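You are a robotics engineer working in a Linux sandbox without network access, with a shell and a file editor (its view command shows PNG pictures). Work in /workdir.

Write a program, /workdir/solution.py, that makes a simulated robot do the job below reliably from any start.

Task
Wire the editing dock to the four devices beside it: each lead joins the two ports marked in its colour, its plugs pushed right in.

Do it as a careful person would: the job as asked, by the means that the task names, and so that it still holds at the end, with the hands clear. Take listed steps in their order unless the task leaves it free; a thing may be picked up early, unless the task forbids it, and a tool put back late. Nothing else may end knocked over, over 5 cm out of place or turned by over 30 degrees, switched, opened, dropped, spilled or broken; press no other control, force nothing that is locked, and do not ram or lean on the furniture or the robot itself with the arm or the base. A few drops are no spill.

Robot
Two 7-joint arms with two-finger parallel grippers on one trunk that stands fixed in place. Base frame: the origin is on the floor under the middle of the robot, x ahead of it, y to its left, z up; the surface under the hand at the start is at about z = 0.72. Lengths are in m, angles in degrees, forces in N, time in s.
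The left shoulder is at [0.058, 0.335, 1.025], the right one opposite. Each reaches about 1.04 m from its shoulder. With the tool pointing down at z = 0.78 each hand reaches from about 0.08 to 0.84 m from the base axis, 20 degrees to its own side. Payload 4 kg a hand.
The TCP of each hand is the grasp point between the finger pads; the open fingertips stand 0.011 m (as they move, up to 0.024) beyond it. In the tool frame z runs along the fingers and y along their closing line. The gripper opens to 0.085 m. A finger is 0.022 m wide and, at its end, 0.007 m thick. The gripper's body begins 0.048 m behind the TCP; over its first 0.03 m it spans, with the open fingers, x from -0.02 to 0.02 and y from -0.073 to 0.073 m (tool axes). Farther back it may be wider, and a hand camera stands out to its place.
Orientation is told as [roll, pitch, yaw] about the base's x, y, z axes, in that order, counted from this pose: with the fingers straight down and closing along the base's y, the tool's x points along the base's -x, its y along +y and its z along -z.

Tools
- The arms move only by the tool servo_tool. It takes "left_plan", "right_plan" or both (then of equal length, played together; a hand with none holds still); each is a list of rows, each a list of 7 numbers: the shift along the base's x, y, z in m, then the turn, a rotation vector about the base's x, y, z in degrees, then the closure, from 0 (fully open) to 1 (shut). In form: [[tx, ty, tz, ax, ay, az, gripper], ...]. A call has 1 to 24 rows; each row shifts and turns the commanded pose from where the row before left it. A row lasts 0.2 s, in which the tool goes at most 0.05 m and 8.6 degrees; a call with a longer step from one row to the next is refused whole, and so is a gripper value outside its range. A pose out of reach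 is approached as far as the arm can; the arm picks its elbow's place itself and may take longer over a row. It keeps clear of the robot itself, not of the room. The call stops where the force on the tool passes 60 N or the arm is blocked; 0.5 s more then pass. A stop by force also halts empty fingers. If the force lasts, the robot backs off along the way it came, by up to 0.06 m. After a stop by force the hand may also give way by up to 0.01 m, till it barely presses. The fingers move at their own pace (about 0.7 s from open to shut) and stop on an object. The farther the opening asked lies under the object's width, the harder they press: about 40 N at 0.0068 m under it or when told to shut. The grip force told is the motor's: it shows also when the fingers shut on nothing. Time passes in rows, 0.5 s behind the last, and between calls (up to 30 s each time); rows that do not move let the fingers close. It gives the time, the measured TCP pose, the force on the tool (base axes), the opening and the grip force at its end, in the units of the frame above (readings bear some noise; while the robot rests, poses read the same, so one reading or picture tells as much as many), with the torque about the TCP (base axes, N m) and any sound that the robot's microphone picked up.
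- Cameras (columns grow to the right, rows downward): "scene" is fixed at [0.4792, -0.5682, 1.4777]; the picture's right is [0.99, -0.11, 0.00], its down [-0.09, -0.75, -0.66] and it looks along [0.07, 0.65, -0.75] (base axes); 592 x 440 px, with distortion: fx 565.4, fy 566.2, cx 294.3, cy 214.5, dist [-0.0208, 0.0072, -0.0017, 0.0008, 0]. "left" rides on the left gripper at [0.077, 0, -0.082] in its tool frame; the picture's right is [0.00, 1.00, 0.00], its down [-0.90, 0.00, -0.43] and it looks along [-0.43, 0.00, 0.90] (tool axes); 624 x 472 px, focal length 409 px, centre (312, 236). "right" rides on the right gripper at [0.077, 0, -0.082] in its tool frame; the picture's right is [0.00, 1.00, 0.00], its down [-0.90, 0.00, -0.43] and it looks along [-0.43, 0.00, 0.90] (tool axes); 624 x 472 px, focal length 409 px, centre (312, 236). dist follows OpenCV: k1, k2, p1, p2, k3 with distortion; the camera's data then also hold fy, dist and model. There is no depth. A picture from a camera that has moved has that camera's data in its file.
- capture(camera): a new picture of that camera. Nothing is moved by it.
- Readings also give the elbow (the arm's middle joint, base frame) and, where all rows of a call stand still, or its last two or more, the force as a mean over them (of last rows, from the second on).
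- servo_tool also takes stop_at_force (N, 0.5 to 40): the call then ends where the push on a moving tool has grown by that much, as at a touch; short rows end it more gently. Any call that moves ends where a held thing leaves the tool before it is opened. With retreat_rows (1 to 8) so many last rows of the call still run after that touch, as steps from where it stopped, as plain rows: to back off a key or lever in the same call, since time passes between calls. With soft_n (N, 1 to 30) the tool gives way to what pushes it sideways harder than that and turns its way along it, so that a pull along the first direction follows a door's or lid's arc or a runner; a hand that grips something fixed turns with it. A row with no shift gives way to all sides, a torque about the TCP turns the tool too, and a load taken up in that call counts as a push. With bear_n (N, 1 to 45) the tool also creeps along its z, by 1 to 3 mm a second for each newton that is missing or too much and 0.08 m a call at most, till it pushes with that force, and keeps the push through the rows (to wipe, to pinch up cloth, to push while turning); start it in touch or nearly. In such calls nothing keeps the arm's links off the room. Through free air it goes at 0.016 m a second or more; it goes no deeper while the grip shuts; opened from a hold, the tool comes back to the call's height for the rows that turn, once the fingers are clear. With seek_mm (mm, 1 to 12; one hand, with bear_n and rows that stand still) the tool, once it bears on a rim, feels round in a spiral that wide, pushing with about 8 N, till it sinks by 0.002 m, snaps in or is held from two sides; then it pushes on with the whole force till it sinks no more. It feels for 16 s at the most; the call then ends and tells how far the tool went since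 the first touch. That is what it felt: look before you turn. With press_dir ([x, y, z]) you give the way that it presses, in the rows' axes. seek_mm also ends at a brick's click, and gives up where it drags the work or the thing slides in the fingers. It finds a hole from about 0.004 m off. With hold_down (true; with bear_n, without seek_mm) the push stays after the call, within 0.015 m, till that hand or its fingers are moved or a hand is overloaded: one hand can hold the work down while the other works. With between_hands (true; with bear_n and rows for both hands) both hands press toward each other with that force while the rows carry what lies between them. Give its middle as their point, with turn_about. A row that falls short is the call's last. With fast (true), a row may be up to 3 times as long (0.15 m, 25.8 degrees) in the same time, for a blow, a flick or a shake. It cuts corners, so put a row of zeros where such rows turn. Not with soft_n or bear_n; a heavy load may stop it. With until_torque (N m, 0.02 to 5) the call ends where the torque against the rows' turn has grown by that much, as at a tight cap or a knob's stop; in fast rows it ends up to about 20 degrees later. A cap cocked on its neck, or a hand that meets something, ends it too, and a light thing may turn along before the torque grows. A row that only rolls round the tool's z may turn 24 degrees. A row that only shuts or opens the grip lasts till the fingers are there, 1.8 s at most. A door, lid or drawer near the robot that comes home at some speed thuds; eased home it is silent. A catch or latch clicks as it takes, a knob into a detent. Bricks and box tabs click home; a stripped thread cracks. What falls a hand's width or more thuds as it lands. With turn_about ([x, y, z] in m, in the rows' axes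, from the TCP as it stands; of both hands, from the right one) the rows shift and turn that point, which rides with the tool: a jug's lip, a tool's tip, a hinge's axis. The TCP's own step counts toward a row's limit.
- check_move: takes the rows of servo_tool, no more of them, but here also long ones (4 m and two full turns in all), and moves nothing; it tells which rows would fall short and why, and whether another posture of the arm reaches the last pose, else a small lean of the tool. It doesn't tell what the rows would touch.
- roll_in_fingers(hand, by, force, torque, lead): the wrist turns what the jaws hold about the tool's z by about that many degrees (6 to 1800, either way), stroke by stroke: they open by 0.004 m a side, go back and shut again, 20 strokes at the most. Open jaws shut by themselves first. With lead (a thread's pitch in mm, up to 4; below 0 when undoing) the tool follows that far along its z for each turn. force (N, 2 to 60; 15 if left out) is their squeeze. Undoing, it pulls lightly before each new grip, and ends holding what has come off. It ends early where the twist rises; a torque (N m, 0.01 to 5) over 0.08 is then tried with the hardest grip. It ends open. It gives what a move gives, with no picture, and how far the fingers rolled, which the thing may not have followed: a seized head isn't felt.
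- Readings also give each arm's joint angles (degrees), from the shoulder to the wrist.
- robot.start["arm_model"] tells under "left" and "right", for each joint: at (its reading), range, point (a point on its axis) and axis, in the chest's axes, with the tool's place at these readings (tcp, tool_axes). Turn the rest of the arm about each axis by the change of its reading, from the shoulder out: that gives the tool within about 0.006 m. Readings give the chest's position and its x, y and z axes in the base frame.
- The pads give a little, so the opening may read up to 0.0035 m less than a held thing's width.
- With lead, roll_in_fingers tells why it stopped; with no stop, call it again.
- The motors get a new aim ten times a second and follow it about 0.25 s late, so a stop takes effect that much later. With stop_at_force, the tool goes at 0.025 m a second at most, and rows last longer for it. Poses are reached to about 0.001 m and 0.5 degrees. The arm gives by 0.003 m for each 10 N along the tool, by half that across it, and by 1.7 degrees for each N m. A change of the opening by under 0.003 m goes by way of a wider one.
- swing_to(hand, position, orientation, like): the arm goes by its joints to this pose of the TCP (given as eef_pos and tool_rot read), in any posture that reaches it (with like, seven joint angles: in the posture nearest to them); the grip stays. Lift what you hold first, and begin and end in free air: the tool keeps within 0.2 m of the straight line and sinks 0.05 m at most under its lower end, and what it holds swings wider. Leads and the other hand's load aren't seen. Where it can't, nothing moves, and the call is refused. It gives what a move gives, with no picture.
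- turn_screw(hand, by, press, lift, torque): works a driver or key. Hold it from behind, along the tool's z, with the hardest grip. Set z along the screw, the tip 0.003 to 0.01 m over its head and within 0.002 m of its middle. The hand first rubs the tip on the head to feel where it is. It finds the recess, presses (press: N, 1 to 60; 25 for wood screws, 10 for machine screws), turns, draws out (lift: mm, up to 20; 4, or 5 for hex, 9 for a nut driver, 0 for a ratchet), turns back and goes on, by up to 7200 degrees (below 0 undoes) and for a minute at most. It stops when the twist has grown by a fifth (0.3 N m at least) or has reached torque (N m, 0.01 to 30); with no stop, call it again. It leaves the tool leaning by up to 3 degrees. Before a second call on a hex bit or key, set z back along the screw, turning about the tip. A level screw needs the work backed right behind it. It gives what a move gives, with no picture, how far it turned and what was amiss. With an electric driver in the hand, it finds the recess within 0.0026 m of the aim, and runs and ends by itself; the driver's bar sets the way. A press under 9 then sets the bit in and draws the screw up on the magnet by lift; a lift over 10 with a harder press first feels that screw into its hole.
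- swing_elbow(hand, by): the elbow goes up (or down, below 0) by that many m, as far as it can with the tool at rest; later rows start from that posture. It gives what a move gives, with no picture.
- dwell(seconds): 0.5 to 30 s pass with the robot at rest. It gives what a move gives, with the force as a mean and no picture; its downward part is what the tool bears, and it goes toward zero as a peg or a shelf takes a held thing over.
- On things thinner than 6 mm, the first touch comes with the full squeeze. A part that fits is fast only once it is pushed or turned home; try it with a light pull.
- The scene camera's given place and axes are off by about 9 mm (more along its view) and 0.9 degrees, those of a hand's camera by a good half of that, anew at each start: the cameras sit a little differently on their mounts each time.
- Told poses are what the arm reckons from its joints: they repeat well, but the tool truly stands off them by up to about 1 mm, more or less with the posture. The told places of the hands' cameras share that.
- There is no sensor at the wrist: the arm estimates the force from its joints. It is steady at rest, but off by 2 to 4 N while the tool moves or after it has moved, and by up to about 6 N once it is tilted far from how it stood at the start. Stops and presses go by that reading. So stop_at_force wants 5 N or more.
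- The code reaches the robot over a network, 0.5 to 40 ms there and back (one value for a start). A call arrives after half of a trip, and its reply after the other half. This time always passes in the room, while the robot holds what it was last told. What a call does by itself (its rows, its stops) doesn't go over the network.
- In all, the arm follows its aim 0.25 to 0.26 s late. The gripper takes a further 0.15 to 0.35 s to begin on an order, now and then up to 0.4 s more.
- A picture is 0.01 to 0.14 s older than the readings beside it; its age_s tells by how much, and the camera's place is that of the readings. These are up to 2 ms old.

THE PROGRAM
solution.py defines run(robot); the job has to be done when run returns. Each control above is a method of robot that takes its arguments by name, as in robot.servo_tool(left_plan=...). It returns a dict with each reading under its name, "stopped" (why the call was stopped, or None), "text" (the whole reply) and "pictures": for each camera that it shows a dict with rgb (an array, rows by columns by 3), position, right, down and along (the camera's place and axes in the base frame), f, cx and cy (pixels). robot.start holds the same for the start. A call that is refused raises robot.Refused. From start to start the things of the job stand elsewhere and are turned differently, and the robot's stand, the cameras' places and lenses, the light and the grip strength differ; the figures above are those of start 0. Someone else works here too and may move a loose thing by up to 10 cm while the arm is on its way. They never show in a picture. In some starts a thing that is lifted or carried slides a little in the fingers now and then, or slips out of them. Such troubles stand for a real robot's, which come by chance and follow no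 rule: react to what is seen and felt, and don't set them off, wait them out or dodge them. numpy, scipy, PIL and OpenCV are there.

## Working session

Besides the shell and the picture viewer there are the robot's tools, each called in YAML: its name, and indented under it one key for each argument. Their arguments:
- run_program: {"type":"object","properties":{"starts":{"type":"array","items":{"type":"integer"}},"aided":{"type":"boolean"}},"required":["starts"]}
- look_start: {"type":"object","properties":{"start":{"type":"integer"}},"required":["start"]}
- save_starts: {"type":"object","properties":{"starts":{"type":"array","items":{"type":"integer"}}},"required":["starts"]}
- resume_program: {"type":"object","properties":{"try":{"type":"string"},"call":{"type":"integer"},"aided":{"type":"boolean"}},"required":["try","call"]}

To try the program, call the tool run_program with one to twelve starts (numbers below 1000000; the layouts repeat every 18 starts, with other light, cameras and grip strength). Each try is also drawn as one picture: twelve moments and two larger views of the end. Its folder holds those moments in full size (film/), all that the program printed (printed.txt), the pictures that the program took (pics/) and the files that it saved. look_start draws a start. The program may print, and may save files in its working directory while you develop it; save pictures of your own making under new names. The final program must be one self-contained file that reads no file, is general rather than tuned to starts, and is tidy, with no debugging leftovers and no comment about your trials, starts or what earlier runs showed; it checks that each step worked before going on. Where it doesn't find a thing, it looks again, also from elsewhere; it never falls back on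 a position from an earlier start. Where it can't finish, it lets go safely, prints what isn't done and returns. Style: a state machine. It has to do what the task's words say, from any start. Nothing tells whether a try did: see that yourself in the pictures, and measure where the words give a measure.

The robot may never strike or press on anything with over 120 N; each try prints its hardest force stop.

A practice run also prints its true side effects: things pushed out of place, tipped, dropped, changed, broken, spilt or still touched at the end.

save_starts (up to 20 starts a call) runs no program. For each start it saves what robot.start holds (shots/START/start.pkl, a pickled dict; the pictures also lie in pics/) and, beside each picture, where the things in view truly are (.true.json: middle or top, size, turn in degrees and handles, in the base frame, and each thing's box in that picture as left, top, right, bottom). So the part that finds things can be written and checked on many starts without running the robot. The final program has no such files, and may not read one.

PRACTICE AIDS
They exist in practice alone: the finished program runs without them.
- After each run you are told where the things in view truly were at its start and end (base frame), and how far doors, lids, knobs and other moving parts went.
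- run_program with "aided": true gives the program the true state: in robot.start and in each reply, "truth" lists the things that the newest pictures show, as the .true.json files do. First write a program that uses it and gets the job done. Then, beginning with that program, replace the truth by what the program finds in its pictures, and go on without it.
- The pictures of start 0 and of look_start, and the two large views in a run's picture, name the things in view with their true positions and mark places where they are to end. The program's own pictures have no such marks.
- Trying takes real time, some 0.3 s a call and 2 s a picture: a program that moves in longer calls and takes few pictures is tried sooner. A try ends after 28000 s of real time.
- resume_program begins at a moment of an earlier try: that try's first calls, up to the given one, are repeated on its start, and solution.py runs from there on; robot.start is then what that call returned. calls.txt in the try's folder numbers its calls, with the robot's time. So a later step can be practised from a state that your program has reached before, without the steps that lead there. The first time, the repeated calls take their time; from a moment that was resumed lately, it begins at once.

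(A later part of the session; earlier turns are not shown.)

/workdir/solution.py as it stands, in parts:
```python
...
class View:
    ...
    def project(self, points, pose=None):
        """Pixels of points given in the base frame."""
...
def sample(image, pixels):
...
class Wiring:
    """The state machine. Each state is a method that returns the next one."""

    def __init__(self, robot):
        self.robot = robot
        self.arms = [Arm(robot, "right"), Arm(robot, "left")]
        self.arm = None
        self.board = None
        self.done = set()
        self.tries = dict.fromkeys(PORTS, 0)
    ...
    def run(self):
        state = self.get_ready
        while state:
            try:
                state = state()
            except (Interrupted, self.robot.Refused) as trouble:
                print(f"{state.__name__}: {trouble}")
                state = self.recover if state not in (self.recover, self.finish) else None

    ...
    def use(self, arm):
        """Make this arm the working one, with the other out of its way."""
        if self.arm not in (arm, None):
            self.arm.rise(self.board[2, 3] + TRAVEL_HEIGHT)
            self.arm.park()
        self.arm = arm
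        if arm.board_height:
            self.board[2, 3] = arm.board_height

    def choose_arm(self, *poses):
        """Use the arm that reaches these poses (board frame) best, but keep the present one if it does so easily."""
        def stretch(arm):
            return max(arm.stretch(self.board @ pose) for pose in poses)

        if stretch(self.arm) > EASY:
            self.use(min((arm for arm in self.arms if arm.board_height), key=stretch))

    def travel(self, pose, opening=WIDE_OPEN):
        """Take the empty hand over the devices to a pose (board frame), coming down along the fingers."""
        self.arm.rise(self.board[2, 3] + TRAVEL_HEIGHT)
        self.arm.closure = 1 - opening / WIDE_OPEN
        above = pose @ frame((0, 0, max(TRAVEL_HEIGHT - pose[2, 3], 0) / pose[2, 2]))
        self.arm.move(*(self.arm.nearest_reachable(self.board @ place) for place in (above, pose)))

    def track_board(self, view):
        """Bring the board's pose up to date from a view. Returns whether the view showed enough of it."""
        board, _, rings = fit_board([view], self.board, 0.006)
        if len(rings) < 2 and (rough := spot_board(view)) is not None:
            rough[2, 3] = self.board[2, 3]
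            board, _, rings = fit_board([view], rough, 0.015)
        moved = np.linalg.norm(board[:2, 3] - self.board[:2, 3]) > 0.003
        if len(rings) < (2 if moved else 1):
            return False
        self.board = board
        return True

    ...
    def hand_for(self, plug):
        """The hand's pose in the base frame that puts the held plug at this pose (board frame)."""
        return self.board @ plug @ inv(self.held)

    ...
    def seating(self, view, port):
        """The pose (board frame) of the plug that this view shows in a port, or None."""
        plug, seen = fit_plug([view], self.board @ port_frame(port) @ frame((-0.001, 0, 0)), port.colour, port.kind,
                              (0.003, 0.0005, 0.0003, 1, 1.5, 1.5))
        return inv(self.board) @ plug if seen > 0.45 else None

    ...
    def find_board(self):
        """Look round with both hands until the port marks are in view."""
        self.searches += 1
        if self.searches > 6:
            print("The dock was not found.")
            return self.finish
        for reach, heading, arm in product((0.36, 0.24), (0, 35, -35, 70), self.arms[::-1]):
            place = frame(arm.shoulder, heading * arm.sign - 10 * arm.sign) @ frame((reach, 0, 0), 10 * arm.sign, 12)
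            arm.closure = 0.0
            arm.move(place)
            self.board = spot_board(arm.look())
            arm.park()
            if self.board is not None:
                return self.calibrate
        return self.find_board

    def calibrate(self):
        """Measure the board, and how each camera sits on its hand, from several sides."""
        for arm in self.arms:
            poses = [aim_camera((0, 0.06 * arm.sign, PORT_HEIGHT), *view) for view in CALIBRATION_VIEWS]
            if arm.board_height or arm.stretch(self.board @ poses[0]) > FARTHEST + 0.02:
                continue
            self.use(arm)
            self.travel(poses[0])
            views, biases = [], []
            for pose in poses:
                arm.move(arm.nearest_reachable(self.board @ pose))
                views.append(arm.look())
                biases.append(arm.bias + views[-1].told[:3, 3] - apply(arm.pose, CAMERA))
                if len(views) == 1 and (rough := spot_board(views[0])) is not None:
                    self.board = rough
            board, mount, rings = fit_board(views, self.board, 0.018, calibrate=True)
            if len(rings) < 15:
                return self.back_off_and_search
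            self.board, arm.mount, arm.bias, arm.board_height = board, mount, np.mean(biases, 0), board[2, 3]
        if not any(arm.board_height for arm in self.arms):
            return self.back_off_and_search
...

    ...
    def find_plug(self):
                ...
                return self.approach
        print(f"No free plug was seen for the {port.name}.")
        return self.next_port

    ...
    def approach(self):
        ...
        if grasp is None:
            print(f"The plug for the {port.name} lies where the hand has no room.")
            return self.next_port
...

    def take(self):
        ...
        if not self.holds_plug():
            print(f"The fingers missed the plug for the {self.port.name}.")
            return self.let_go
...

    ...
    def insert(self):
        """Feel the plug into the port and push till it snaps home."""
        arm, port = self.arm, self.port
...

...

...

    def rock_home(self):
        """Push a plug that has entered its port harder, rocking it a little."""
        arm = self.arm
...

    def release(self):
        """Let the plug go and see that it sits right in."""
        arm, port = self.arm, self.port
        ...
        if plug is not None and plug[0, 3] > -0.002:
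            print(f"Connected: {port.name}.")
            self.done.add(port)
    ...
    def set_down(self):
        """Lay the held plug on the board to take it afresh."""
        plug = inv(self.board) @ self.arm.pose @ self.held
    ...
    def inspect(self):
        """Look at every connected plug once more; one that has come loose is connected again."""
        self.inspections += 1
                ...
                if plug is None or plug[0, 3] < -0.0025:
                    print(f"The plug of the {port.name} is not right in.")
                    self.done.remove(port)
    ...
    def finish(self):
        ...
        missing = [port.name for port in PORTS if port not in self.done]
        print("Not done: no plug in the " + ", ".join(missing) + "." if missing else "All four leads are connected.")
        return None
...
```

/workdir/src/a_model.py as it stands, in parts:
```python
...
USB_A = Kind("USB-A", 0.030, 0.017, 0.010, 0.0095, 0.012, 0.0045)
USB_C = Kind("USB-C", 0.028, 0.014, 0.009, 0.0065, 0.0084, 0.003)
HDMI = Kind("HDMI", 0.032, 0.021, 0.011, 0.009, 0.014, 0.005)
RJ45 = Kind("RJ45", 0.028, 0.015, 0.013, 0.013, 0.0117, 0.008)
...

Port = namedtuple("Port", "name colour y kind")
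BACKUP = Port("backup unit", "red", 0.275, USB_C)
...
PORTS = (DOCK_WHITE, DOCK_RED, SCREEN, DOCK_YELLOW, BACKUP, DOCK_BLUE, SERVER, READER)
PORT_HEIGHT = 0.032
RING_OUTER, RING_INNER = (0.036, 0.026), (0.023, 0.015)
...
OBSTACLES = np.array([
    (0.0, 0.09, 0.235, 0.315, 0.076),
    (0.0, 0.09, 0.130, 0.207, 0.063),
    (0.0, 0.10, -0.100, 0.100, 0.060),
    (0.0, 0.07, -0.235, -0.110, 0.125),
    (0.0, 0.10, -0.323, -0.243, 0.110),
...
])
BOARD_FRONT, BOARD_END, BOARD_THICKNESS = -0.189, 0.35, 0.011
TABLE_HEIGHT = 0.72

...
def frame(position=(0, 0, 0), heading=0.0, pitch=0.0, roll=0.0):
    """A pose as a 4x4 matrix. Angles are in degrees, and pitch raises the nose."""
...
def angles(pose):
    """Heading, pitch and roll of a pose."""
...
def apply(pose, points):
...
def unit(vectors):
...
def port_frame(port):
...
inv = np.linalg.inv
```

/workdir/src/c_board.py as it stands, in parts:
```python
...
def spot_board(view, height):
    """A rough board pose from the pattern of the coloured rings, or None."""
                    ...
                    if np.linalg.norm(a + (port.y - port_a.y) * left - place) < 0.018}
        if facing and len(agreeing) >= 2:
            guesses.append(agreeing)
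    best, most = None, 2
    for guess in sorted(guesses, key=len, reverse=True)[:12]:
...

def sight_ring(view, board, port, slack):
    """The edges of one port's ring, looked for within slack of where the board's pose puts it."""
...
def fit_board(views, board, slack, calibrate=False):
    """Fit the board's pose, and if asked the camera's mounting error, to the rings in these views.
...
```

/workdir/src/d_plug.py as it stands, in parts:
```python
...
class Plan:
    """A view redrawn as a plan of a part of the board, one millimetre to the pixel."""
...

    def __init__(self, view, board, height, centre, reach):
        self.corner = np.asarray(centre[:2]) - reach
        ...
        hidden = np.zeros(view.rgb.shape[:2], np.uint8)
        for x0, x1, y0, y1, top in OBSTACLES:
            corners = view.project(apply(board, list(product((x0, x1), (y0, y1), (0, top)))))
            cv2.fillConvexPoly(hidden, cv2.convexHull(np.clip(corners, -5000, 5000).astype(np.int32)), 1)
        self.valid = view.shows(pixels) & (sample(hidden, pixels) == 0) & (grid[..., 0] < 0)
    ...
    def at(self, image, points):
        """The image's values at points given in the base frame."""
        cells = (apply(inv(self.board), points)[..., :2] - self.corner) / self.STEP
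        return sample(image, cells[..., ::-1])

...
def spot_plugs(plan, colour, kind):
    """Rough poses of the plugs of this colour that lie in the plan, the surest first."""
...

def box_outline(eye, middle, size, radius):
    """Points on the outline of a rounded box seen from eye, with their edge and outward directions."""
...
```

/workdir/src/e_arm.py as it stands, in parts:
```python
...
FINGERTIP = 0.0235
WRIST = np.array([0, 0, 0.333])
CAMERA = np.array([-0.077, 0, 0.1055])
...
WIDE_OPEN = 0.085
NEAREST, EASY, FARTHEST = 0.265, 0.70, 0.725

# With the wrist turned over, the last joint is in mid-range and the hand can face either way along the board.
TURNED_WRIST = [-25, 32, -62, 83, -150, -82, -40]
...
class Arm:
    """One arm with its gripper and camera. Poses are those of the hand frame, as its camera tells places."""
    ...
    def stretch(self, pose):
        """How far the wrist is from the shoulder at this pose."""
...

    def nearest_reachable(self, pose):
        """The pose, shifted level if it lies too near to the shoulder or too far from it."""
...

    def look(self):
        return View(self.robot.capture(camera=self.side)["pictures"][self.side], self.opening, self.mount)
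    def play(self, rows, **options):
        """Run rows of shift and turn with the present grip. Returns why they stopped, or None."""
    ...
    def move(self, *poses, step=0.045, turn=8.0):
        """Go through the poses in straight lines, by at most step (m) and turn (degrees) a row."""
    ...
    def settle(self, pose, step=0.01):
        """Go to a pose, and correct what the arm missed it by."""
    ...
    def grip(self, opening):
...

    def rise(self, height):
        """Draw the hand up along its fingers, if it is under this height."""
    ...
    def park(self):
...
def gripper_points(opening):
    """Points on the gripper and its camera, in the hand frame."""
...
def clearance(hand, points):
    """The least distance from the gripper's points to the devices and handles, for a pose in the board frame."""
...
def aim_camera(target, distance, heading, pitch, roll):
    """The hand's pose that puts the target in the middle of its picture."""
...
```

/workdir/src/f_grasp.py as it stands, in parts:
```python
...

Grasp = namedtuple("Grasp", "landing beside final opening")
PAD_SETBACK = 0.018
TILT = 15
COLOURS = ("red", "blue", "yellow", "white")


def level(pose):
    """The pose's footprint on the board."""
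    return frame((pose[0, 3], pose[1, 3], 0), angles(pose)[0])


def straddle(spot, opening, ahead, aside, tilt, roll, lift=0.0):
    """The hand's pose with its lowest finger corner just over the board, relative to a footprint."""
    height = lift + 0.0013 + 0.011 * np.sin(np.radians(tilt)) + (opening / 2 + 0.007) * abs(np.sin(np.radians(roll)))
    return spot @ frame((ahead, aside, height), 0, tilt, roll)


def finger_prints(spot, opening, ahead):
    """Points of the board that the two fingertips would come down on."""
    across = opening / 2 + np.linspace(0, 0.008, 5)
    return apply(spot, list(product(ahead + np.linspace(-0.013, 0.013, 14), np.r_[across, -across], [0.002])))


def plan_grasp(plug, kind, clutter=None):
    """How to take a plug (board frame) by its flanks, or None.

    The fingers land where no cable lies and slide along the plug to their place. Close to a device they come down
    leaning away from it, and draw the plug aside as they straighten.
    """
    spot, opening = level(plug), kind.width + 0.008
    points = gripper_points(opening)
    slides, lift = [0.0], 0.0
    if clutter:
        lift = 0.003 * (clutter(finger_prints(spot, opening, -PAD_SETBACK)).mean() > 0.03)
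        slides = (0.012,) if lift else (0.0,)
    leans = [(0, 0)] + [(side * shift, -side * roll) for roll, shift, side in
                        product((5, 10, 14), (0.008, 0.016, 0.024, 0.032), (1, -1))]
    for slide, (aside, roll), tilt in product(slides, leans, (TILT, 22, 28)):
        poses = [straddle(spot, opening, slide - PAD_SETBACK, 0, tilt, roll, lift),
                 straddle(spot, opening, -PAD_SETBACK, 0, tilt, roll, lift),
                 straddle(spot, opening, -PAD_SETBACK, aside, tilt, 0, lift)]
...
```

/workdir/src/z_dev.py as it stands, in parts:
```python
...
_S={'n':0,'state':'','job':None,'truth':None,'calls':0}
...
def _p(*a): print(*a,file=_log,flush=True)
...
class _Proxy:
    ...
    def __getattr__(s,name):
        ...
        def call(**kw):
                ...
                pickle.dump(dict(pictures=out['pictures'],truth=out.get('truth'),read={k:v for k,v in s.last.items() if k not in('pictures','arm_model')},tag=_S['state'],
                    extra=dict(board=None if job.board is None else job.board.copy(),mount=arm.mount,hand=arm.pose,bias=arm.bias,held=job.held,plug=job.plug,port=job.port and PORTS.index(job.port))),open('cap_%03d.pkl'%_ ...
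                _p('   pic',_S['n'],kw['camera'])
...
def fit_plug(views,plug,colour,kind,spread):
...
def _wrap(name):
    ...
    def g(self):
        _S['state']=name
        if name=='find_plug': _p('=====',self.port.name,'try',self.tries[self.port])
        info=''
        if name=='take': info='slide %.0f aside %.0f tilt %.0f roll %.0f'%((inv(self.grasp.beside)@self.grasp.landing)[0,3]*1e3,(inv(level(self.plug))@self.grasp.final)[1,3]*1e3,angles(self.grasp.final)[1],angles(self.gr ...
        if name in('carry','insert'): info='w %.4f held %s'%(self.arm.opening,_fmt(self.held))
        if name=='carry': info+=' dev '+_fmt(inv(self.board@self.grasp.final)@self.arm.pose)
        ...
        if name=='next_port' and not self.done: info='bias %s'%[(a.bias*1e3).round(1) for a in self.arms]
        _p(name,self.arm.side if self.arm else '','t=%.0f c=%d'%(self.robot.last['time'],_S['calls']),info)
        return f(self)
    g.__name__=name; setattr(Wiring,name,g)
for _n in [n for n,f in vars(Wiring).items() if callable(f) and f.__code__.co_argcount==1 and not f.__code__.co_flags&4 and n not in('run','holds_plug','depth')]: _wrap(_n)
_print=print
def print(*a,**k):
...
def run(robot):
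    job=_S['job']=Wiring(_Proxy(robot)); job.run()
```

View /workdir/view/a.png

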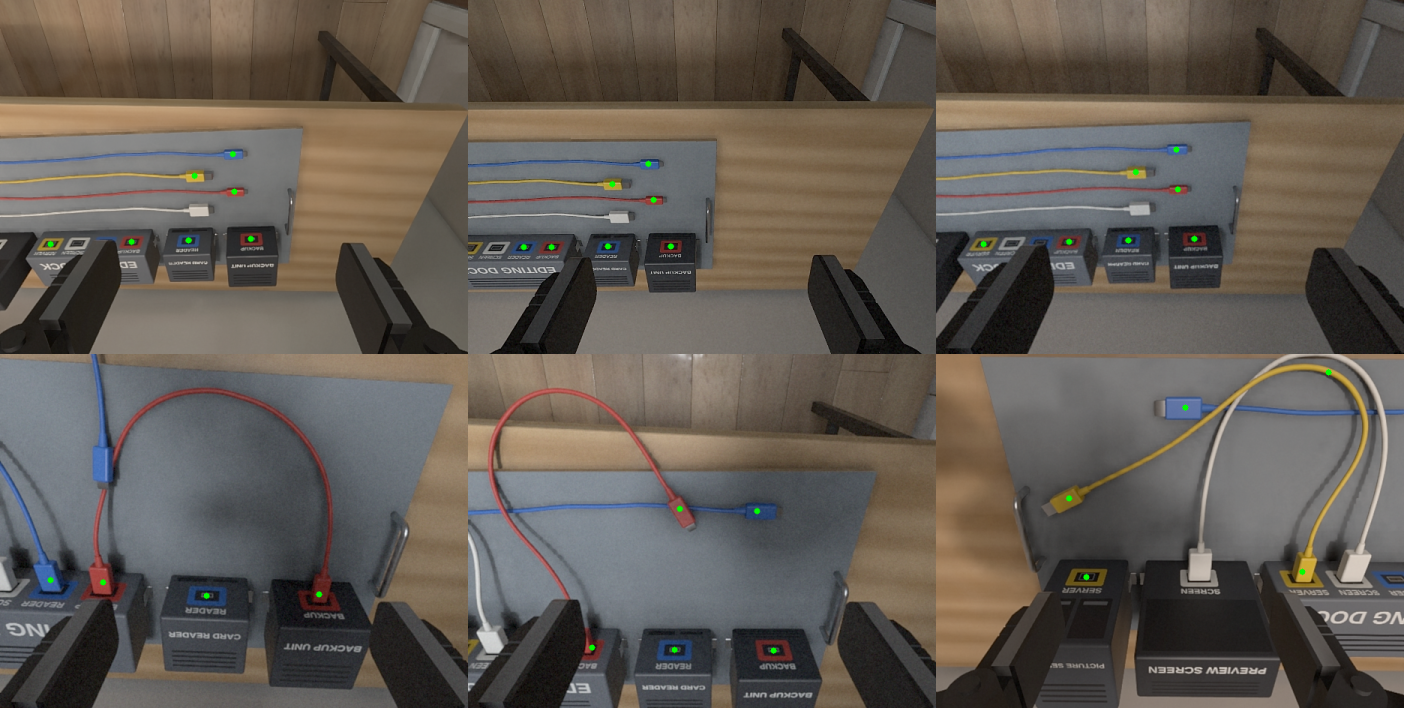

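```bash
cd /workdir; python - <<'E'
def sub(f,a,b):
    s=open(f).read(); assert s.count(a)==1,(f,a,s.count(a)); open(f,'w').write(s.replace(a,b))
def between(f,a,b,new):
    s=open(f).read(); i=s.index(a); j=s.index(b,i) if b else len(s); open(f,'w').write(s[:i]+new+s[j:])
between('src/c_board.py','    best, most = None, 2','def sight_ring','''    best, most = None, 4
    for guess in sorted(guesses, key=len, reverse=True)[:12]:
        left, origin = np.polyfit([port.y for port in guess], list(guess.values()), 1)
        board = frame((*origin, height), np.degrees(np.arctan2(-left[0], left[1])))
        votes = 1.5 * len(guess) + 0.5 * sum(sight_ring(view, board, port, 0.018) is not None for port in PORTS)
        if votes > most + 0.6 * (best is None):
            best, most = board, votes
    return best


''')
sub('src/c_board.py','''    best, most = None, 4
''','''    best, most = None, 4.9
''')
sub('src/c_board.py','if votes > most + 0.6 * (best is None):','if votes > most:')
sub('src/c_board.py','len(agreeing) >= 2:','len(agreeing) >= 3:')
between('src/a_model.py','Port = namedtuple','PORT_HEIGHT =','''# y is the port's place along the board, look_at where along the board its plug is looked for first.
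Port = namedtuple("Port", "name colour kind y look_at")
BACKUP = Port("backup unit", "red", USB_C, 0.275, 0.19)
READER = Port("card reader", "blue", USB_C, 0.168, 0.19)
DOCK_RED = Port("dock (red)", "red", USB_A, 0.0705, 0.05)
DOCK_BLUE = Port("dock (blue)", "blue", USB_A, 0.0235, -0.19)
DOCK_WHITE = Port("dock (white)", "white", HDMI, -0.0235, 0.19)
DOCK_YELLOW = Port("dock (yellow)", "yellow", RJ45, -0.0705, 0.05)
SCREEN = Port("preview screen", "white", HDMI, -0.1725, -0.19)
SERVER = Port("picture server", "yellow", RJ45, -0.283, -0.19)
PORTS = (BACKUP, READER, DOCK_RED, DOCK_BLUE, DOCK_WHITE, DOCK_YELLOW, SCREEN, SERVER)

# One lead is finished before the next, in an order that winds none round another. The blue lead's
# dock plug is drawn aside in time, so that the yellow lead's loop does not close over it.
ASIDE = Port("place aside", "blue", USB_A, -0.315, -0.19)
STEPS = (DOCK_WHITE, SCREEN, ASIDE, SERVER, DOCK_YELLOW, BACKUP, DOCK_RED, DOCK_BLUE, READER)
''')
sub('src/a_model.py','BOARD_FRONT, BOARD_END, BOARD_THICKNESS = -0.189, 0.35, 0.011\nTABLE_HEIGHT = 0.72','BOARD_FRONT, BOARD_END = -0.189, 0.35\nBOARD_HEIGHT = 0.731')

# plan: hide the connected plugs
sub('src/d_plug.py','def __init__(self, view, board, height, centre, reach):','def __init__(self, view, board, height, centre, reach, connected):')
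sub('src/d_plug.py','''        for x0, x1, y0, y1, top in OBSTACLES:
            corners = view.project(apply(board, list(product((x0, x1), (y0, y1), (0, top)))))
''','''        boxes = [((x0, x1), (y0, y1), (0, top)) for x0, x1, y0, y1, top in OBSTACLES]
        boxes += [((-0.036, 0), (port.y - 0.012, port.y + 0.012), (0.025, 0.039)) for port in connected]
        for box in boxes:
            corners = view.project(apply(board, list(product(*box))))
''')
sub('src/d_plug.py','''def box_outline(''','''def trace_cable(plan, colour, start):
    """Poses (base frame) 5 mm apart along a cable, from a pose that lies on it and points along it."""
    mask = cv2.GaussianBlur(plan.mask(colour).astype(np.float32), (0, 0), 1.5)
    ahead = np.outer(np.arange(0.003, 0.026, 0.002), (1, 0, 0))
    poses = [start]
    while len(poses) < 80:
        options = [poses[-1] @ frame(heading=turn) for turn in range(-30, 31, 3)]
        scores = [plan.at(mask, apply(option, ahead)).mean() for option in options]
        if max(scores) < 0.15:
            break
        poses.append(options[int(np.argmax(scores))] @ frame((0.005, 0, 0)))
    return poses


def box_outline(''')
sub('src/d_plug.py','''        return sample(image, cells[..., ::-1])''','''        return sample(image, cells[..., ::-1]) * ((cells >= 0) & (cells < len(image))).all(-1)''')

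between('src/e_arm.py','    def nearest_reachable','    def look','''    def reaches(self, pose):
        """Whether the hand gets to this pose without coming near the other arm."""
        return NEAREST - 0.012 < self.stretch(pose) < FARTHEST and self.sign * pose[1, 3] > -ACROSS

    def nearest_reachable(self, pose, lean=0):
        """The pose brought within reach: leaned away from the shoulder by up to lean degrees, then shifted level."""
        axis = unit(np.cross((0, 0, 1), apply(pose, WRIST) - self.shoulder))
        pose = pose.copy()
        for _ in range(lean):
            if self.stretch(pose) < NEAREST:
                pose[:3, :3] = Rotation.from_rotvec(axis, degrees=True).as_matrix() @ pose[:3, :3]
        out = apply(pose, WRIST) - self.shoulder
        radius = np.sqrt(np.clip(out @ out, NEAREST ** 2, FARTHEST ** 2) - out[2] ** 2)
        return frame((*(unit(out[:2]) * radius - out[:2]), 0)) @ pose

''')
sub('src/e_arm.py','NEAREST, EASY, FARTHEST = 0.265, 0.70, 0.725\n','NEAREST, EASY, FARTHEST = 0.265, 0.70, 0.725\nACROSS = 0.22\n')
sub('src/e_arm.py','''    def rise(self, height):''','''    def wrist_flipped(self):
        return self.reading[self.side + "_joint angles"][5] > -10

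    def elbow_out(self):
        """Lower an elbow that has crept up, which keeps the wrist bent and so quick to turn."""
        line = unit(apply(self.pose, WRIST) - self.shoulder)
        elbow = self.reading[self.side + "_elbow"] - self.shoulder
        elbow = elbow - line * (elbow @ line)
        outward = self.sign * elbow @ unit(np.cross((0, 0, 1), line)) / np.linalg.norm(elbow)
        if 0.05 < outward < 0.55:
            self.reading = self.robot.swing_elbow(hand=self.side, by=float(0.68 * np.linalg.norm(elbow) - elbow[2]))

    def rise(self, height):''')

between('src/f_grasp.py','Grasp = namedtuple',None,'''Grasp = namedtuple("Grasp", "landing beside final opening")
PAD_SETBACK = 0.018
TILT = 15
COLOURS = ("red", "blue", "yellow", "white")


def level(pose):
    """The pose's footprint on the board."""
    return frame((pose[0, 3], pose[1, 3], 0), angles(pose)[0])


def straddle(spot, opening, aside, tilt, roll):
    """The hand's pose beside a spot, with the lowest corner of its fingers just over the spot's height."""
    height = 0.0013 + 0.011 * abs(np.sin(np.radians(tilt))) + (opening / 2 + 0.007) * abs(np.sin(np.radians(roll)))
    return spot @ frame((0, aside, height), 0, tilt, roll)


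def finger_prints(spot, opening):
    """Points that the two fingertips would come down on."""
    across = opening / 2 + np.linspace(0.001, 0.008, 5)
    return apply(spot, list(product(np.linspace(-0.013, 0.013, 14), np.r_[across, -across], [0])))


def plan_grasp(plug, kind, reaches, crowded=False):
    """How to take a plug (board frame) by its flanks, or None.

    Among cables the fingers stay a cable's thickness over the board, and slide back along the plug to shove aside
    what lies across it. Close to a device they come down leaning away from it, and draw the plug aside as they
    straighten.
    """
    underside = apply(plug, (-0.025, 0, 0))[2] - kind.height / 2
    spot = level(plug) @ frame((-PAD_SETBACK, 0, max(0.003 * crowded, underside - 0.001)))
    opening = kind.width + 0.008
    points = gripper_points(opening)
    leans = [(0, 0)] + [(side * shift, -side * roll) for roll, shift, side in
                        product((5, 10, 14), (0.008, 0.016, 0.024, 0.032), (1, -1))]
    for tilts in ((TILT, 22, 28), (8, 1), (-8, -18)):
        for slide, (aside, roll), tilt in product((0.012 * crowded, 0), leans, tilts):
            poses = [straddle(spot @ frame((slide, 0, 0)), opening, 0, tilt, roll),
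                     straddle(spot, opening, 0, tilt, roll), straddle(spot, opening, aside, tilt, 0)]
            way = [*poses[::-1], poses[0] @ frame((0, 0, 0.04))]
            if all(reaches(pose) and clearance(pose, points) > 0.003 for pose in way):
                return Grasp(*poses, opening)
    return None


def way_to_port(plug, port, connected):
    """Poses (board frame) that lead a lifted plug to its port without winding its cable round a connected lead."""
    x, y = plug[:2, 3]
    side = np.sign(y - port.y)
    other_end = next(other for other in PORTS if other.colour == port.colour and other is not port)
    if port is BACKUP and other_end not in connected and connected:
        # Draw the lead's far plug through under the connected leads, then lay the slack outward.
        return [frame((x, y, 0.06), angles(plug)[0]), frame((-0.10, 0.43, 0.06), 90),
                frame((-0.20, 0.49, 0.06), 70), frame((-0.21, port.y + 0.06, 0.06), 25)]
    if abs(y - port.y) < 0.13 or abs(port.y) > 0.1:
        return []
    if not any(min(y, port.y) < other.y < max(y, port.y) for other in connected):
        return [frame((min(x, -0.13), y - 0.055 * side, 0.055), 45 * side)]
    # Go round the outside of the loops, which draws the cable out from under them.
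    return [frame((min(x, -0.19), y - 0.03 * side, 0.05), 85 * side),
            frame((-0.26, (y + port.y) / 2, 0.05), 70 * side),
            frame((-0.23, port.y + 0.03 * side, 0.065), 25 * side)]
''')
E
cat > src/g_job.py <<'E'


# ---------------------------------------------------------------- the job

TRAVEL_HEIGHT = 0.145
MAX_TRIES = 8
# Distance (m), then heading, pitch and roll (degrees) of the hand.
CALIBRATION_VIEWS = ((0.34, 0, 20, 0), (0.25, 35, 20, 0), (0.27, 0, 3, 0), (0.25, -35, 20, 0),
                     (0.24, 0, 35, 0), (0.23, 0, 22, 15), (0.23, 0, 22, -15))
# Changes to the aim for one try after another: height (m), pitch and roll (degrees).
AIM_CHANGES = ((0, 0, 0), (0.003, 3, 0), (-0.003, 0, 3))


class Wiring:
    """The state machine. Each state is a method that returns the next one."""

    def __init__(self, robot):
        self.robot = robot
        self.arms = [Arm(robot, "right"), Arm(robot, "left")]
        self.arm = None
        self.board = None
        self.done = set()
        self.tries = dict.fromkeys(STEPS, 0)
        self.searches = self.inspections = self.aims = 0
        self.port = self.plug = self.grasp = self.held = None

    def run(self):
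        state = self.get_ready
        while state:
            try:
                state = state()
            except (Interrupted, self.robot.Refused) as trouble:
                print(f"{state.__name__}: {trouble}")
                state = self.recover if state not in (self.recover, self.finish) else None

    # ------------------------------------------------------------ helpers

    @property
    def connected(self):
        return self.done - {ASIDE}

    def withdraw(self):
        self.arm.rise(BOARD_HEIGHT + TRAVEL_HEIGHT)
        self.arm.park()

    def use(self, arm):
        """Make this arm the working one, with the other out of its way."""
        if self.arm not in (arm, None):
            self.withdraw()
        self.arm = arm
        self.board[2, 3] = arm.board_height or BOARD_HEIGHT

    def reachable(self, pose):
        return any(arm.board_height and arm.reaches(self.board @ pose) for arm in self.arms)

    def choose_arm(self, *poses):
        """Use the arm that reaches these poses (board frame) best, but keep the present one if it does so easily."""
        def effort(arm):
            return max(arm.stretch(self.board @ pose) + (arm.sign * (self.board @ pose)[1, 3] < -ACROSS) for pose in poses)

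        if effort(self.arm) > EASY:
            self.use(min((arm for arm in self.arms if arm.board_height), key=effort))

    def travel(self, pose, opening=WIDE_OPEN):
        """Take the empty hand over the devices to a pose (board frame), coming down along the fingers."""
        self.arm.rise(BOARD_HEIGHT + TRAVEL_HEIGHT)
        self.arm.closure = 1 - opening / WIDE_OPEN
        above = pose @ frame((0, 0, max(TRAVEL_HEIGHT - pose[2, 3], 0) / pose[2, 2]))
        self.arm.move(*(self.arm.nearest_reachable(self.board @ place) for place in (above, pose)))

    def track_board(self, view):
        """Bring the board's pose up to date from a view. Returns whether the view showed enough of it."""
        board, _, rings = fit_board([view], self.board, 0.006)
        moved = np.linalg.norm(board[:2, 3] - self.board[:2, 3]) > 0.003
        if len(rings) < (2 if moved else 1):
            rough = spot_board(view, self.board[2, 3])
            board, _, rings = fit_board([view], self.board if rough is None else rough, 0.02)
            if len(rings) < 3:
                return False
        self.board = board
        return True

    def plan_of(self, view, height, centre, reach):
        return Plan(view, self.board, height, centre, reach, self.connected)

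    def holds_plug(self):
        return abs(self.arm.opening - self.port.kind.width) < 0.0022

    def hand_for(self, plug):
        """The hand's pose in the base frame that puts the held plug at this pose (board frame)."""
        return self.board @ plug @ inv(self.held)

    def held_plug(self):
        """The held plug's pose in the board frame."""
        return inv(self.board) @ self.arm.pose @ self.held

    def plug_in_port(self, view, port):
        """The pose (board frame) of the plug that this view shows in a port, or None."""
        fits = [fit_plug([view], self.board @ port_frame(port) @ frame((-gap, 0, 0)), port.colour, port.kind,
                         (0.003, 0.0005, 0.0003, 1, 1.5, 1.5)) for gap in (0.001, 0.007)]
        plug, seen = fits[fits[1][1] > fits[0][1] + 0.1]
        return inv(self.board) @ plug if seen > 0.45 else None

    # ------------------------------------------------------------ states: getting to know the place

    def get_ready(self):
        for arm in self.arms:
            arm.get_ready()
            arm.park()
        return self.find_board

    def find_board(self):
        """Look round with both hands until the port marks are in view."""
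        self.searches += 1
        if self.arm:
            self.withdraw()
        if self.searches > 6:
            print("The dock was not found.")
            return self.finish
        for (reach, pitch), heading, arm in product(((0.36, 18), (0.26, 8)), (-15, 25, -40, 60), self.arms[::-1]):
            arm.closure = 0.0
            arm.move(frame(arm.shoulder, heading * arm.sign) @ frame((reach, 0, 0), 15 * arm.sign, pitch))
            board = spot_board(arm.look(), BOARD_HEIGHT)
            arm.park()
            if board is not None:
                self.board = board
                return self.calibrate
        return self.find_board

    def calibrate(self):
        """Measure the board, and how each camera sits on its hand, from several sides."""
        for arm in self.arms:
            poses = [aim_camera((0, 0.06 * arm.sign, PORT_HEIGHT), *view) for view in CALIBRATION_VIEWS]
            first = self.board @ poses[0]
            if arm.board_height or arm.stretch(first) > FARTHEST + 0.02 or arm.sign * first[1, 3] < 0.08 - ACROSS:
                continue
            self.use(arm)
            self.travel(poses[0])
            views, biases = [], []
            for pose in poses:
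                arm.move(arm.nearest_reachable(self.board @ pose))
                views.append(arm.look())
                biases.append(arm.bias + views[-1].told[:3, 3] - apply(arm.pose, CAMERA))
                if len(views) == 1 and (rough := spot_board(views[0], BOARD_HEIGHT)) is not None:
                    self.board = rough
            board, mount, rings = fit_board(views, self.board, 0.018, calibrate=True)
            if len(rings) < 15:
                return self.find_board
            self.board, arm.mount, arm.bias, arm.board_height = board, mount, np.mean(biases, 0), board[2, 3]
        ready = [arm for arm in self.arms if arm.board_height]
        if not ready:
            return self.find_board
        self.use(self.arm if self.arm in ready else ready[0])
        return self.next_port

    # ------------------------------------------------------------ states: one plug

    def next_port(self):
        if SERVER in self.done or DOCK_BLUE in self.done or self.tries[ASIDE] > 2:
            self.done.add(ASIDE)
        waiting = [port for port in STEPS if port not in self.done and self.tries[port] < MAX_TRIES]
        if not waiting:
            return self.inspect
        self.port = min(waiting, key=lambda port: self.tries[port] // 5)
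        self.tries[self.port] += 1
        if self.arm.wrist_flipped():
            self.withdraw()
            self.arm.get_ready()
        return self.find_plug

    def find_plug(self):
        """Look the board over for a free plug that fits the port."""
        port = self.port
        kinds = {other.kind for other in PORTS if other.colour == port.colour}
        places = sorted((port.look_at, -0.22, 0, 0.22), key=lambda y: abs(y - port.look_at))
        for x, y in [(-0.11, y) for y in places if not 0 < abs(y - port.look_at) < 0.1] + [(-0.19, y) for y in places[1:]]:
            pose = frame((x, y, 0.20), 0, 2 if x > -0.15 else 5)
            self.choose_arm(pose)
            self.travel(pose)
            view = self.arm.look()
            if not self.track_board(view) and x > -0.15:
                return self.find_board
            found = []
            plan = self.plan_of(view, port.kind.height / 2, (-0.14, y), 0.24)
            for rough in spot_plugs(plan, port.colour, port.kind)[:4]:
                fits = {kind: fit_plug([view], rough, port.colour, kind, (0.003, 0.002, 0.001, 3, 3, 6)) for kind in kinds}
                plug, seen = fits[port.kind]
                if seen > 0.55 and seen >= max(other for _, other in fits.values()):
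                    found.append(inv(self.board) @ plug)
            if found:
                self.plug = min(found, key=lambda plug: abs(plug[1, 3] - port.look_at))
                return self.approach
        print(f"No free plug was seen for the {port.name}.")
        return self.next_port

    def approach(self):
        """Hover over the plug, measure it from two places, and choose how the fingers come down."""
        port = self.port
        if port is ASIDE and self.plug[1, 3] < port.y + 0.015:
            self.done.add(port)
            return self.next_port
        grasp = plan_grasp(self.plug, port.kind, self.reachable)
        if grasp is None:
            print(f"The plug for the {port.name} lies where the hand has no room.")
            return self.next_port
        self.choose_arm(grasp.final, port_frame(port) @ frame((-PAD_SETBACK, 0, 0), 0, TILT))
        arm, hover = self.arm, grasp.beside @ frame((0, 0, 0.06))
        beside = min((hover @ frame((0, side, 0.015)) for side in (-0.05, 0.05)),
                     key=lambda pose: -min(clearance(pose, gripper_points(grasp.opening)), 0.02) - arm.reaches(self.board @ pose))
        self.travel(beside, grasp.opening)
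        arm.elbow_out()
        views = [arm.look()]
        arm.move(arm.nearest_reachable(self.board @ hover), step=0.025)
        views.append(arm.look())
        plug, seen = fit_plug(views, self.board @ self.plug, port.colour, port.kind, (0.004, 0.003, 0.002, 4, 5, 4))
        if seen < 0.45:
            return self.next_port
        self.plug = inv(self.board) @ plug
        plan = self.plan_of(views[1], 0.003, self.plug[:2, 3], 0.07)
        prints = finger_prints(plug @ frame((-PAD_SETBACK, 0, 0)), grasp.opening)
        crowded = any(plan.at(plan.mask(colour), prints).mean() > 0.03 for colour in COLOURS if colour != port.colour)
        self.grasp = plan_grasp(self.plug, port.kind, lambda pose: arm.reaches(self.board @ pose), crowded)
        return self.take if self.grasp else self.next_port

    def take(self):
        arm = self.arm
        landing, beside, final = (self.board @ pose for pose in self.grasp[:3])
        arm.settle(landing @ frame((0, 0, 0.018)), step=0.02)
        arm.move(landing, beside, final, step=0.005, turn=2.5)
        arm.grip(0)
        if not self.holds_plug():
            print(f"The fingers missed the plug for the {self.port.name}.")
            return self.let_go
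        held = inv(arm.pose) @ frame((final - beside)[:3, 3] * [1, 1, 0]) @ self.board @ self.plug
        self.held = frame(held[:3, 3] * [1, 0, 1], 0, angles(held)[1], angles(held)[2] / 2)
        self.aims = 0
        return self.put_aside if self.port is ASIDE else self.carry

    def put_aside(self):
        """Draw the plug along the board's front, out of the way."""
        self.lay(frame((np.clip(self.held_plug()[0, 3], -0.165, -0.15), self.port.y, 0), -90), 0.012)
        if self.holds_plug():
            self.done.add(self.port)
        return self.let_go

    def carry(self):
        arm = self.arm
        arm.move(arm.nearest_reachable(frame((0, 0, 0.035)) @ arm.pose, 10), step=0.015)
        way = way_to_port(self.held_plug(), self.port, self.connected)
        arm.move(*(arm.nearest_reachable(self.hand_for(pose), 20) for pose in way), step=0.022, turn=6)
        return self.aim

    def aim(self):
        """Hold the plug in front of its port, and measure both the board and the plug in the fingers."""
        arm, port = self.arm, self.port
        before = self.hand_for(frame((-0.085, port.y, 0.048)))
        arm.move(arm.nearest_reachable(before, 15), step=0.02, turn=6)
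        arm.elbow_out()
        view = arm.look()
        plug, seen = fit_plug([view], arm.pose @ self.held, port.colour, port.kind, (0.004, 0.0007, 0.0008, 3, 2.5, 1))
        held = inv(arm.pose) @ plug
        if not self.holds_plug():
            return self.let_go
        if seen < 0.3 or np.linalg.norm((held - self.held)[:3, 3]) > 0.006:
            print(f"The plug for the {port.name} has slid in the fingers.")
            return self.set_down
        if clearance(port_frame(port) @ inv(held), gripper_points(port.kind.width)) < 0.0015:
            return self.set_down
        self.held = held
        if not self.track_board(view):
            arm.move(arm.nearest_reachable(self.board @ frame((-0.09, 0.7 * port.y, 0.15), 0, 12)), step=0.025)
            found = self.track_board(arm.look())
            arm.move(arm.nearest_reachable(self.hand_for(frame((-0.085, port.y, 0.048))), 15), step=0.025)
            if not found:
                return self.set_down
        return self.insert

    def insert(self):
        """Feel the plug into the port and push till it snaps home."""
        arm, port = self.arm, self.port
        height, pitch, roll = AIM_CHANGES[self.aims]
        self.aims += 1

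        def poised(gap):
            # Pushing tips the hand forward, so the plug starts with its nose a little up.
            return self.hand_for(frame((-gap, port.y, PORT_HEIGHT + height), 0, 3 + pitch, roll) @ frame((-port.kind.tip, 0, 0)))

        arm.move(poised(0.02), step=0.02)
        arm.settle(poised(0.005))
        arm.heard = ""
        arm.play(np.zeros((3, 6)), bear_n=15, seek_mm=5, press_dir=self.board[:3, 0].tolist())
        if "snap" not in arm.heard and self.holds_plug() and self.held_plug()[0, 3] > 0.003 - port.kind.tip:
            self.rock_home()
        if not self.holds_plug():
            return self.let_go
        if "snap" in arm.heard:
            return self.release
        arm.move(frame(-0.025 * self.board[:3, 0]) @ arm.pose, step=0.005)
        return self.aim if self.aims < len(AIM_CHANGES) else self.set_down

    def rock_home(self):
        """Push a plug that has entered its port harder, rocking it a little."""
        arm = self.arm
        inward, left = self.board[:3, 0], self.board[:3, 1]
        pivot = (arm.pose @ self.held)[:3, 3] - apply(arm.pose, (0, 0, FINGERTIP))
        turns = [-1.5 * left] * 2 + [1.5 * sign * inward for sign in (1, 1, -1, -1, -1, -1, 1, 1)] + [0 * left] * 3
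        arm.play([np.r_[0, 0, 0, turn] for turn in turns], bear_n=18, press_dir=inward.tolist(), turn_about=pivot.tolist())

    def release(self):
        """Let the plug go and see that it sits right in."""
        arm, port = self.arm, self.port
        arm.grip(port.kind.width + 0.008)
        self.held = None
        arm.move(arm.pose @ frame((0, 0, 0.025)), step=0.01)
        arm.closure = 0.0
        arm.move(arm.pose @ frame((0, 0, 0.06)), step=0.02)
        view = arm.look()
        self.track_board(view)
        self.plug = self.plug_in_port(view, port)
        if self.plug is None:
            print(f"The plug did not stay in the {port.name}.")
        elif self.plug[0, 3] < -0.002 and self.tries[port] < MAX_TRIES:
            return self.press_home
        else:
            print(f"Connected: {port.name}.")
            self.done.add(port)
        return self.next_port

    # ------------------------------------------------------------ states: trouble and the end

    def press_home(self):
        """Take hold of a plug that is only partly in its port, and push it right in."""
        arm, port = self.arm, self.port
        self.tries[port] += 1
        held = inv(frame((-PAD_SETBACK, 0, -0.002), 0, TILT))
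        self.travel(self.plug @ inv(held) @ frame((0, 0, 0.04)), port.kind.width + 0.008)
        arm.settle(self.board @ self.plug @ inv(held))
        arm.grip(0)
        if not self.holds_plug():
            return self.let_go
        self.held = held
        self.rock_home()
        return self.release

    def lay(self, spot, lift):
        """Bring the held plug down on a spot of the board, from this height."""
        over, on = (self.hand_for(spot @ frame((0, 0, self.port.kind.height / 2 + height))) for height in (lift, 0.003))
        here = self.arm.pose
        here[2, 3] = max(here[2, 3], over[2, 3])
        self.arm.move(*(self.arm.nearest_reachable(pose, 15) for pose in (here, over, on)), step=0.015, turn=6)

    def set_down(self):
        """Lay the held plug on the board to take it afresh."""
        plug = self.held_plug()
        self.lay(frame((np.clip(plug[0, 3], -0.12, -0.05), np.clip(plug[1, 3], -0.27, 0.27), 0), angles(plug)[0]), 0.03)
        return self.let_go

    def let_go(self):
        self.held = None
        self.arm.grip(min(self.arm.opening + 0.012, WIDE_OPEN))
        self.arm.rise(BOARD_HEIGHT + TRAVEL_HEIGHT)
        return self.next_port

    def recover(self):
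        """After a move that was stopped: put down what is held, once, and start that plug afresh."""
        if self.port is None:
            return self.find_board
        if self.held is not None and self.holds_plug() and self.aims < 10:
            self.aims = 10
            return self.set_down
        return self.let_go

    def inspect(self):
        """Look at every connected plug once more; one that has come loose is connected again."""
        self.inspections += 1
        for group in (PORTS[:2], PORTS[2:6], PORTS[6:]):
            pose = aim_camera((-0.01, np.mean([port.y for port in group]), PORT_HEIGHT), 0.24, 0, 12, 0)
            self.choose_arm(pose)
            self.travel(pose)
            view = self.arm.look()
            self.track_board(view)
            for port in self.done.intersection(group):
                self.port, self.plug = port, self.plug_in_port(view, port)
                if self.plug is None or self.plug[0, 3] < -0.0025:
                    print(f"The plug of the {port.name} is not right in.")
                    self.done.remove(port)
                    if self.plug is not None and self.tries[port] < MAX_TRIES:
                        return self.press_home
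        retry = any(port not in self.done and self.tries[port] < MAX_TRIES for port in PORTS)
        return self.next_port if retry and self.inspections < 4 else self.finish

    def finish(self):
        if self.arm:
            self.withdraw()
        missing = [port.name for port in PORTS if port not in self.done]
        print("Not done: no plug in the " + ", ".join(missing) + "." if missing else "All four leads are connected.")
        return None


def run(robot):
    Wiring(robot).run()
E
python - <<'E'
def sub(f,a,b):
    s=open(f).read(); assert s.count(a)==1,(f,a,s.count(a)); open(f,'w').write(s.replace(a,b))
f='/workdir/src/z_dev.py'
sub(f,"port=job.port and PORTS.index(job.port))","port=job.port and STEPS.index(job.port),done=[STEPS.index(p) for p in job.done])")
sub(f,"        _S['state']=name\n","""        _S['state']=name
        if name in('next_port','carry','aim'):
            pickle.dump(dict(state=name,board=self.board,arm=self.arms.index(self.arm),arms=[(a.mount,a.bias,a.board_height,a.closure) for a in self.arms],done=[STEPS.index(p) for p in self.done],
                tries=[self.tries[p] for p in STEPS],port=self.port and STEPS.index(self.port),held=self.held,start={k:self.robot.start[k] for k in('arm_model','chest position','chest axes')},calls=_S['calls']),open('state_%03d.pkl'%_S['calls'],'wb'))
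""")
sub(f,"_p(name,self.arm.side if self.arm else '','t=%.0f c=%d'%(self.robot.last['time'],_S['calls']),info)","_p(name,self.arm.side if self.arm else '','t=%.0f c=%d'%(self.robot.last['time'],_S['calls']),info,*([np.round(self.robot.last[self.arm.side+'_joint angles']).astype(int)[[2,5,6]]] if name in('take','aim','insert') else []))")
sub(f,"not in('run','holds_plug','depth')]","not in('run','holds_plug','held_plug','withdraw')]")
sub(f,"""    job=_S['job']=Wiring(_Proxy(robot)); job.run()""","""    proxy=_Proxy(robot); st=globals().get('_RESUME')
    if st: proxy.start={**robot.start,**st['start']}
    job=_S['job']=Wiring(proxy)
    if st:
        job.board=st['board']; job.arm=job.arms[st['arm']]; job.done={STEPS[i] for i in st['done']}; job.tries=dict(zip(STEPS,st['tries'])); job.held=st['held']; _S['calls']=st['calls']
        job.port=None if st['port'] is None else STEPS[st['port']]
        for a,x in zip(job.arms,st['arms']): a.mount,a.bias,a.board_height,a.closure=x
        job.get_ready=getattr(job,st['state'])
    if globals().get('_STOP') is not None:
        orig=job.next_port
        def next_port():
            if STEPS[_STOP] in job.done:
                for y in(-0.19,0.19):
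                    pose=frame((-0.13,y,0.26),0,0); job.choose_arm(pose); job.travel(pose); job.arm.look()
                return None
            return orig()
        job.next_port=next_port
    job.run()""")
E
cat > dev/build.sh <<'E'
#!/bin/bash
# build.sh final | build.sh [state.pkl|-] [stop step]
cd /workdir
if [ "$1" = final ]; then cat src/[a-y]_*.py > solution.py; else cat src/[a-z]_*.py > solution.py
  if [ -f "$1" ]; then echo "import base64; _RESUME=pickle.loads(base64.b64decode('$(base64 -w0 $1)'))" >> solution.py; fi
  if [ -n "$2" ]; then echo "_STOP=$2" >> solution.py; fi
fi
python -m py_compile solution.py; python -m pyflakes solution.py 2>/dev/null | grep -v redefinition
E
dev/build.sh; python dev/t8.py runs/012_start0 runs/013_start20 runs/013_start21 | sed 's/:[0-9]*\/-\?[0-9]>[0-3]([3-8])//g'
```

```text
runs/012_start0 0.0s 001 016 021:none 023:none 025:none 030:none 035 040 044 049 054 056:none 061 066 067 068:none
runs/013_start20 0.0s 001:11/0>10(2) 016 021:none 026:none 031 036 041:none 046 051 056 057 058:none
runs/013_start21 0.0s 001:10/-1>7(2) 016 021 026 031 036 037 039 040 041 042:11/-1>1(2) 046 051 056 061 065 069 073 081:6/-4>12(1) 082:7/-4>15(2) 083:9/-2>16(4) 084:none 085:none 086:4/-2>12(4) 087:10/-3>15(5) 088:none 089:none 090:14/-3>9(2) 091:11/-2>49(1) 092:none 093:none 094:3/-2>30(3) 095:11/-3>15(6) 096:none 097:none 098:7/-4>11(2) 099:9/-2>15(4) 100:none
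```

run_program:
  starts: [22]
  aided: true

```text
start 22: the program ran to its end; ended at 442 s after 294 calls; force stops 0; side effects: none; picture: runs/014_start22/film.png
truly, at the start (base frame, m): red lead middle [0.646, 0.086, 0.733]; red plug middle [0.636, -0.134, 0.736], turned 177.0 degrees; red plug middle [0.656, 0.304, 0.735], turned -3.0 degrees; blue lead middle [0.574, 0.089, 0.733]; blue plug middle [0.564, -0.131, 0.736], turned 177.0 degrees; blue plug middle [0.584, 0.307, 0.735], turned -3.0 degrees; white lead middle [0.679, 0.023, 0.734]; white plug middle [0.689, 0.242, 0.736], turned -3.0 degrees; white plug middle [0.669, -0.195, 0.736], turned 177.0 degrees; yellow lead middle [0.607, 0.027, 0.734]; yellow plug middle [0.618, 0.249, 0.737], turned -3.0 degrees; yellow plug middle [0.597, -0.196, 0.737], turned 177.0 degrees; dock board middle [0.686, 0.053, 0.788], turned -93.0 degrees
truly, at the end (base frame, m): red lead middle [0.612, 0.221, 0.751]; red plug middle [0.714, 0.122, 0.763], turned -93.0 degrees; blue lead middle [0.603, 0.155, 0.745]; blue plug middle [0.712, 0.075, 0.763], turned -93.0 degrees; blue plug middle [0.718, 0.22, 0.762], turned -93.0 degrees; white lead middle [0.594, -0.031, 0.746]; white plug middle [0.709, 0.028, 0.763], turned -93.0 degrees; white plug middle [0.702, -0.12, 0.763], turned -93.0 degrees; yellow lead middle [0.597, -0.117, 0.746]; yellow plug middle [0.711, -0.019, 0.763], turned -92.0 degrees; yellow plug middle [0.701, -0.231, 0.763], turned -93.0 degrees
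The plug of the backup unit is not right in.
All four leads are connected.
```

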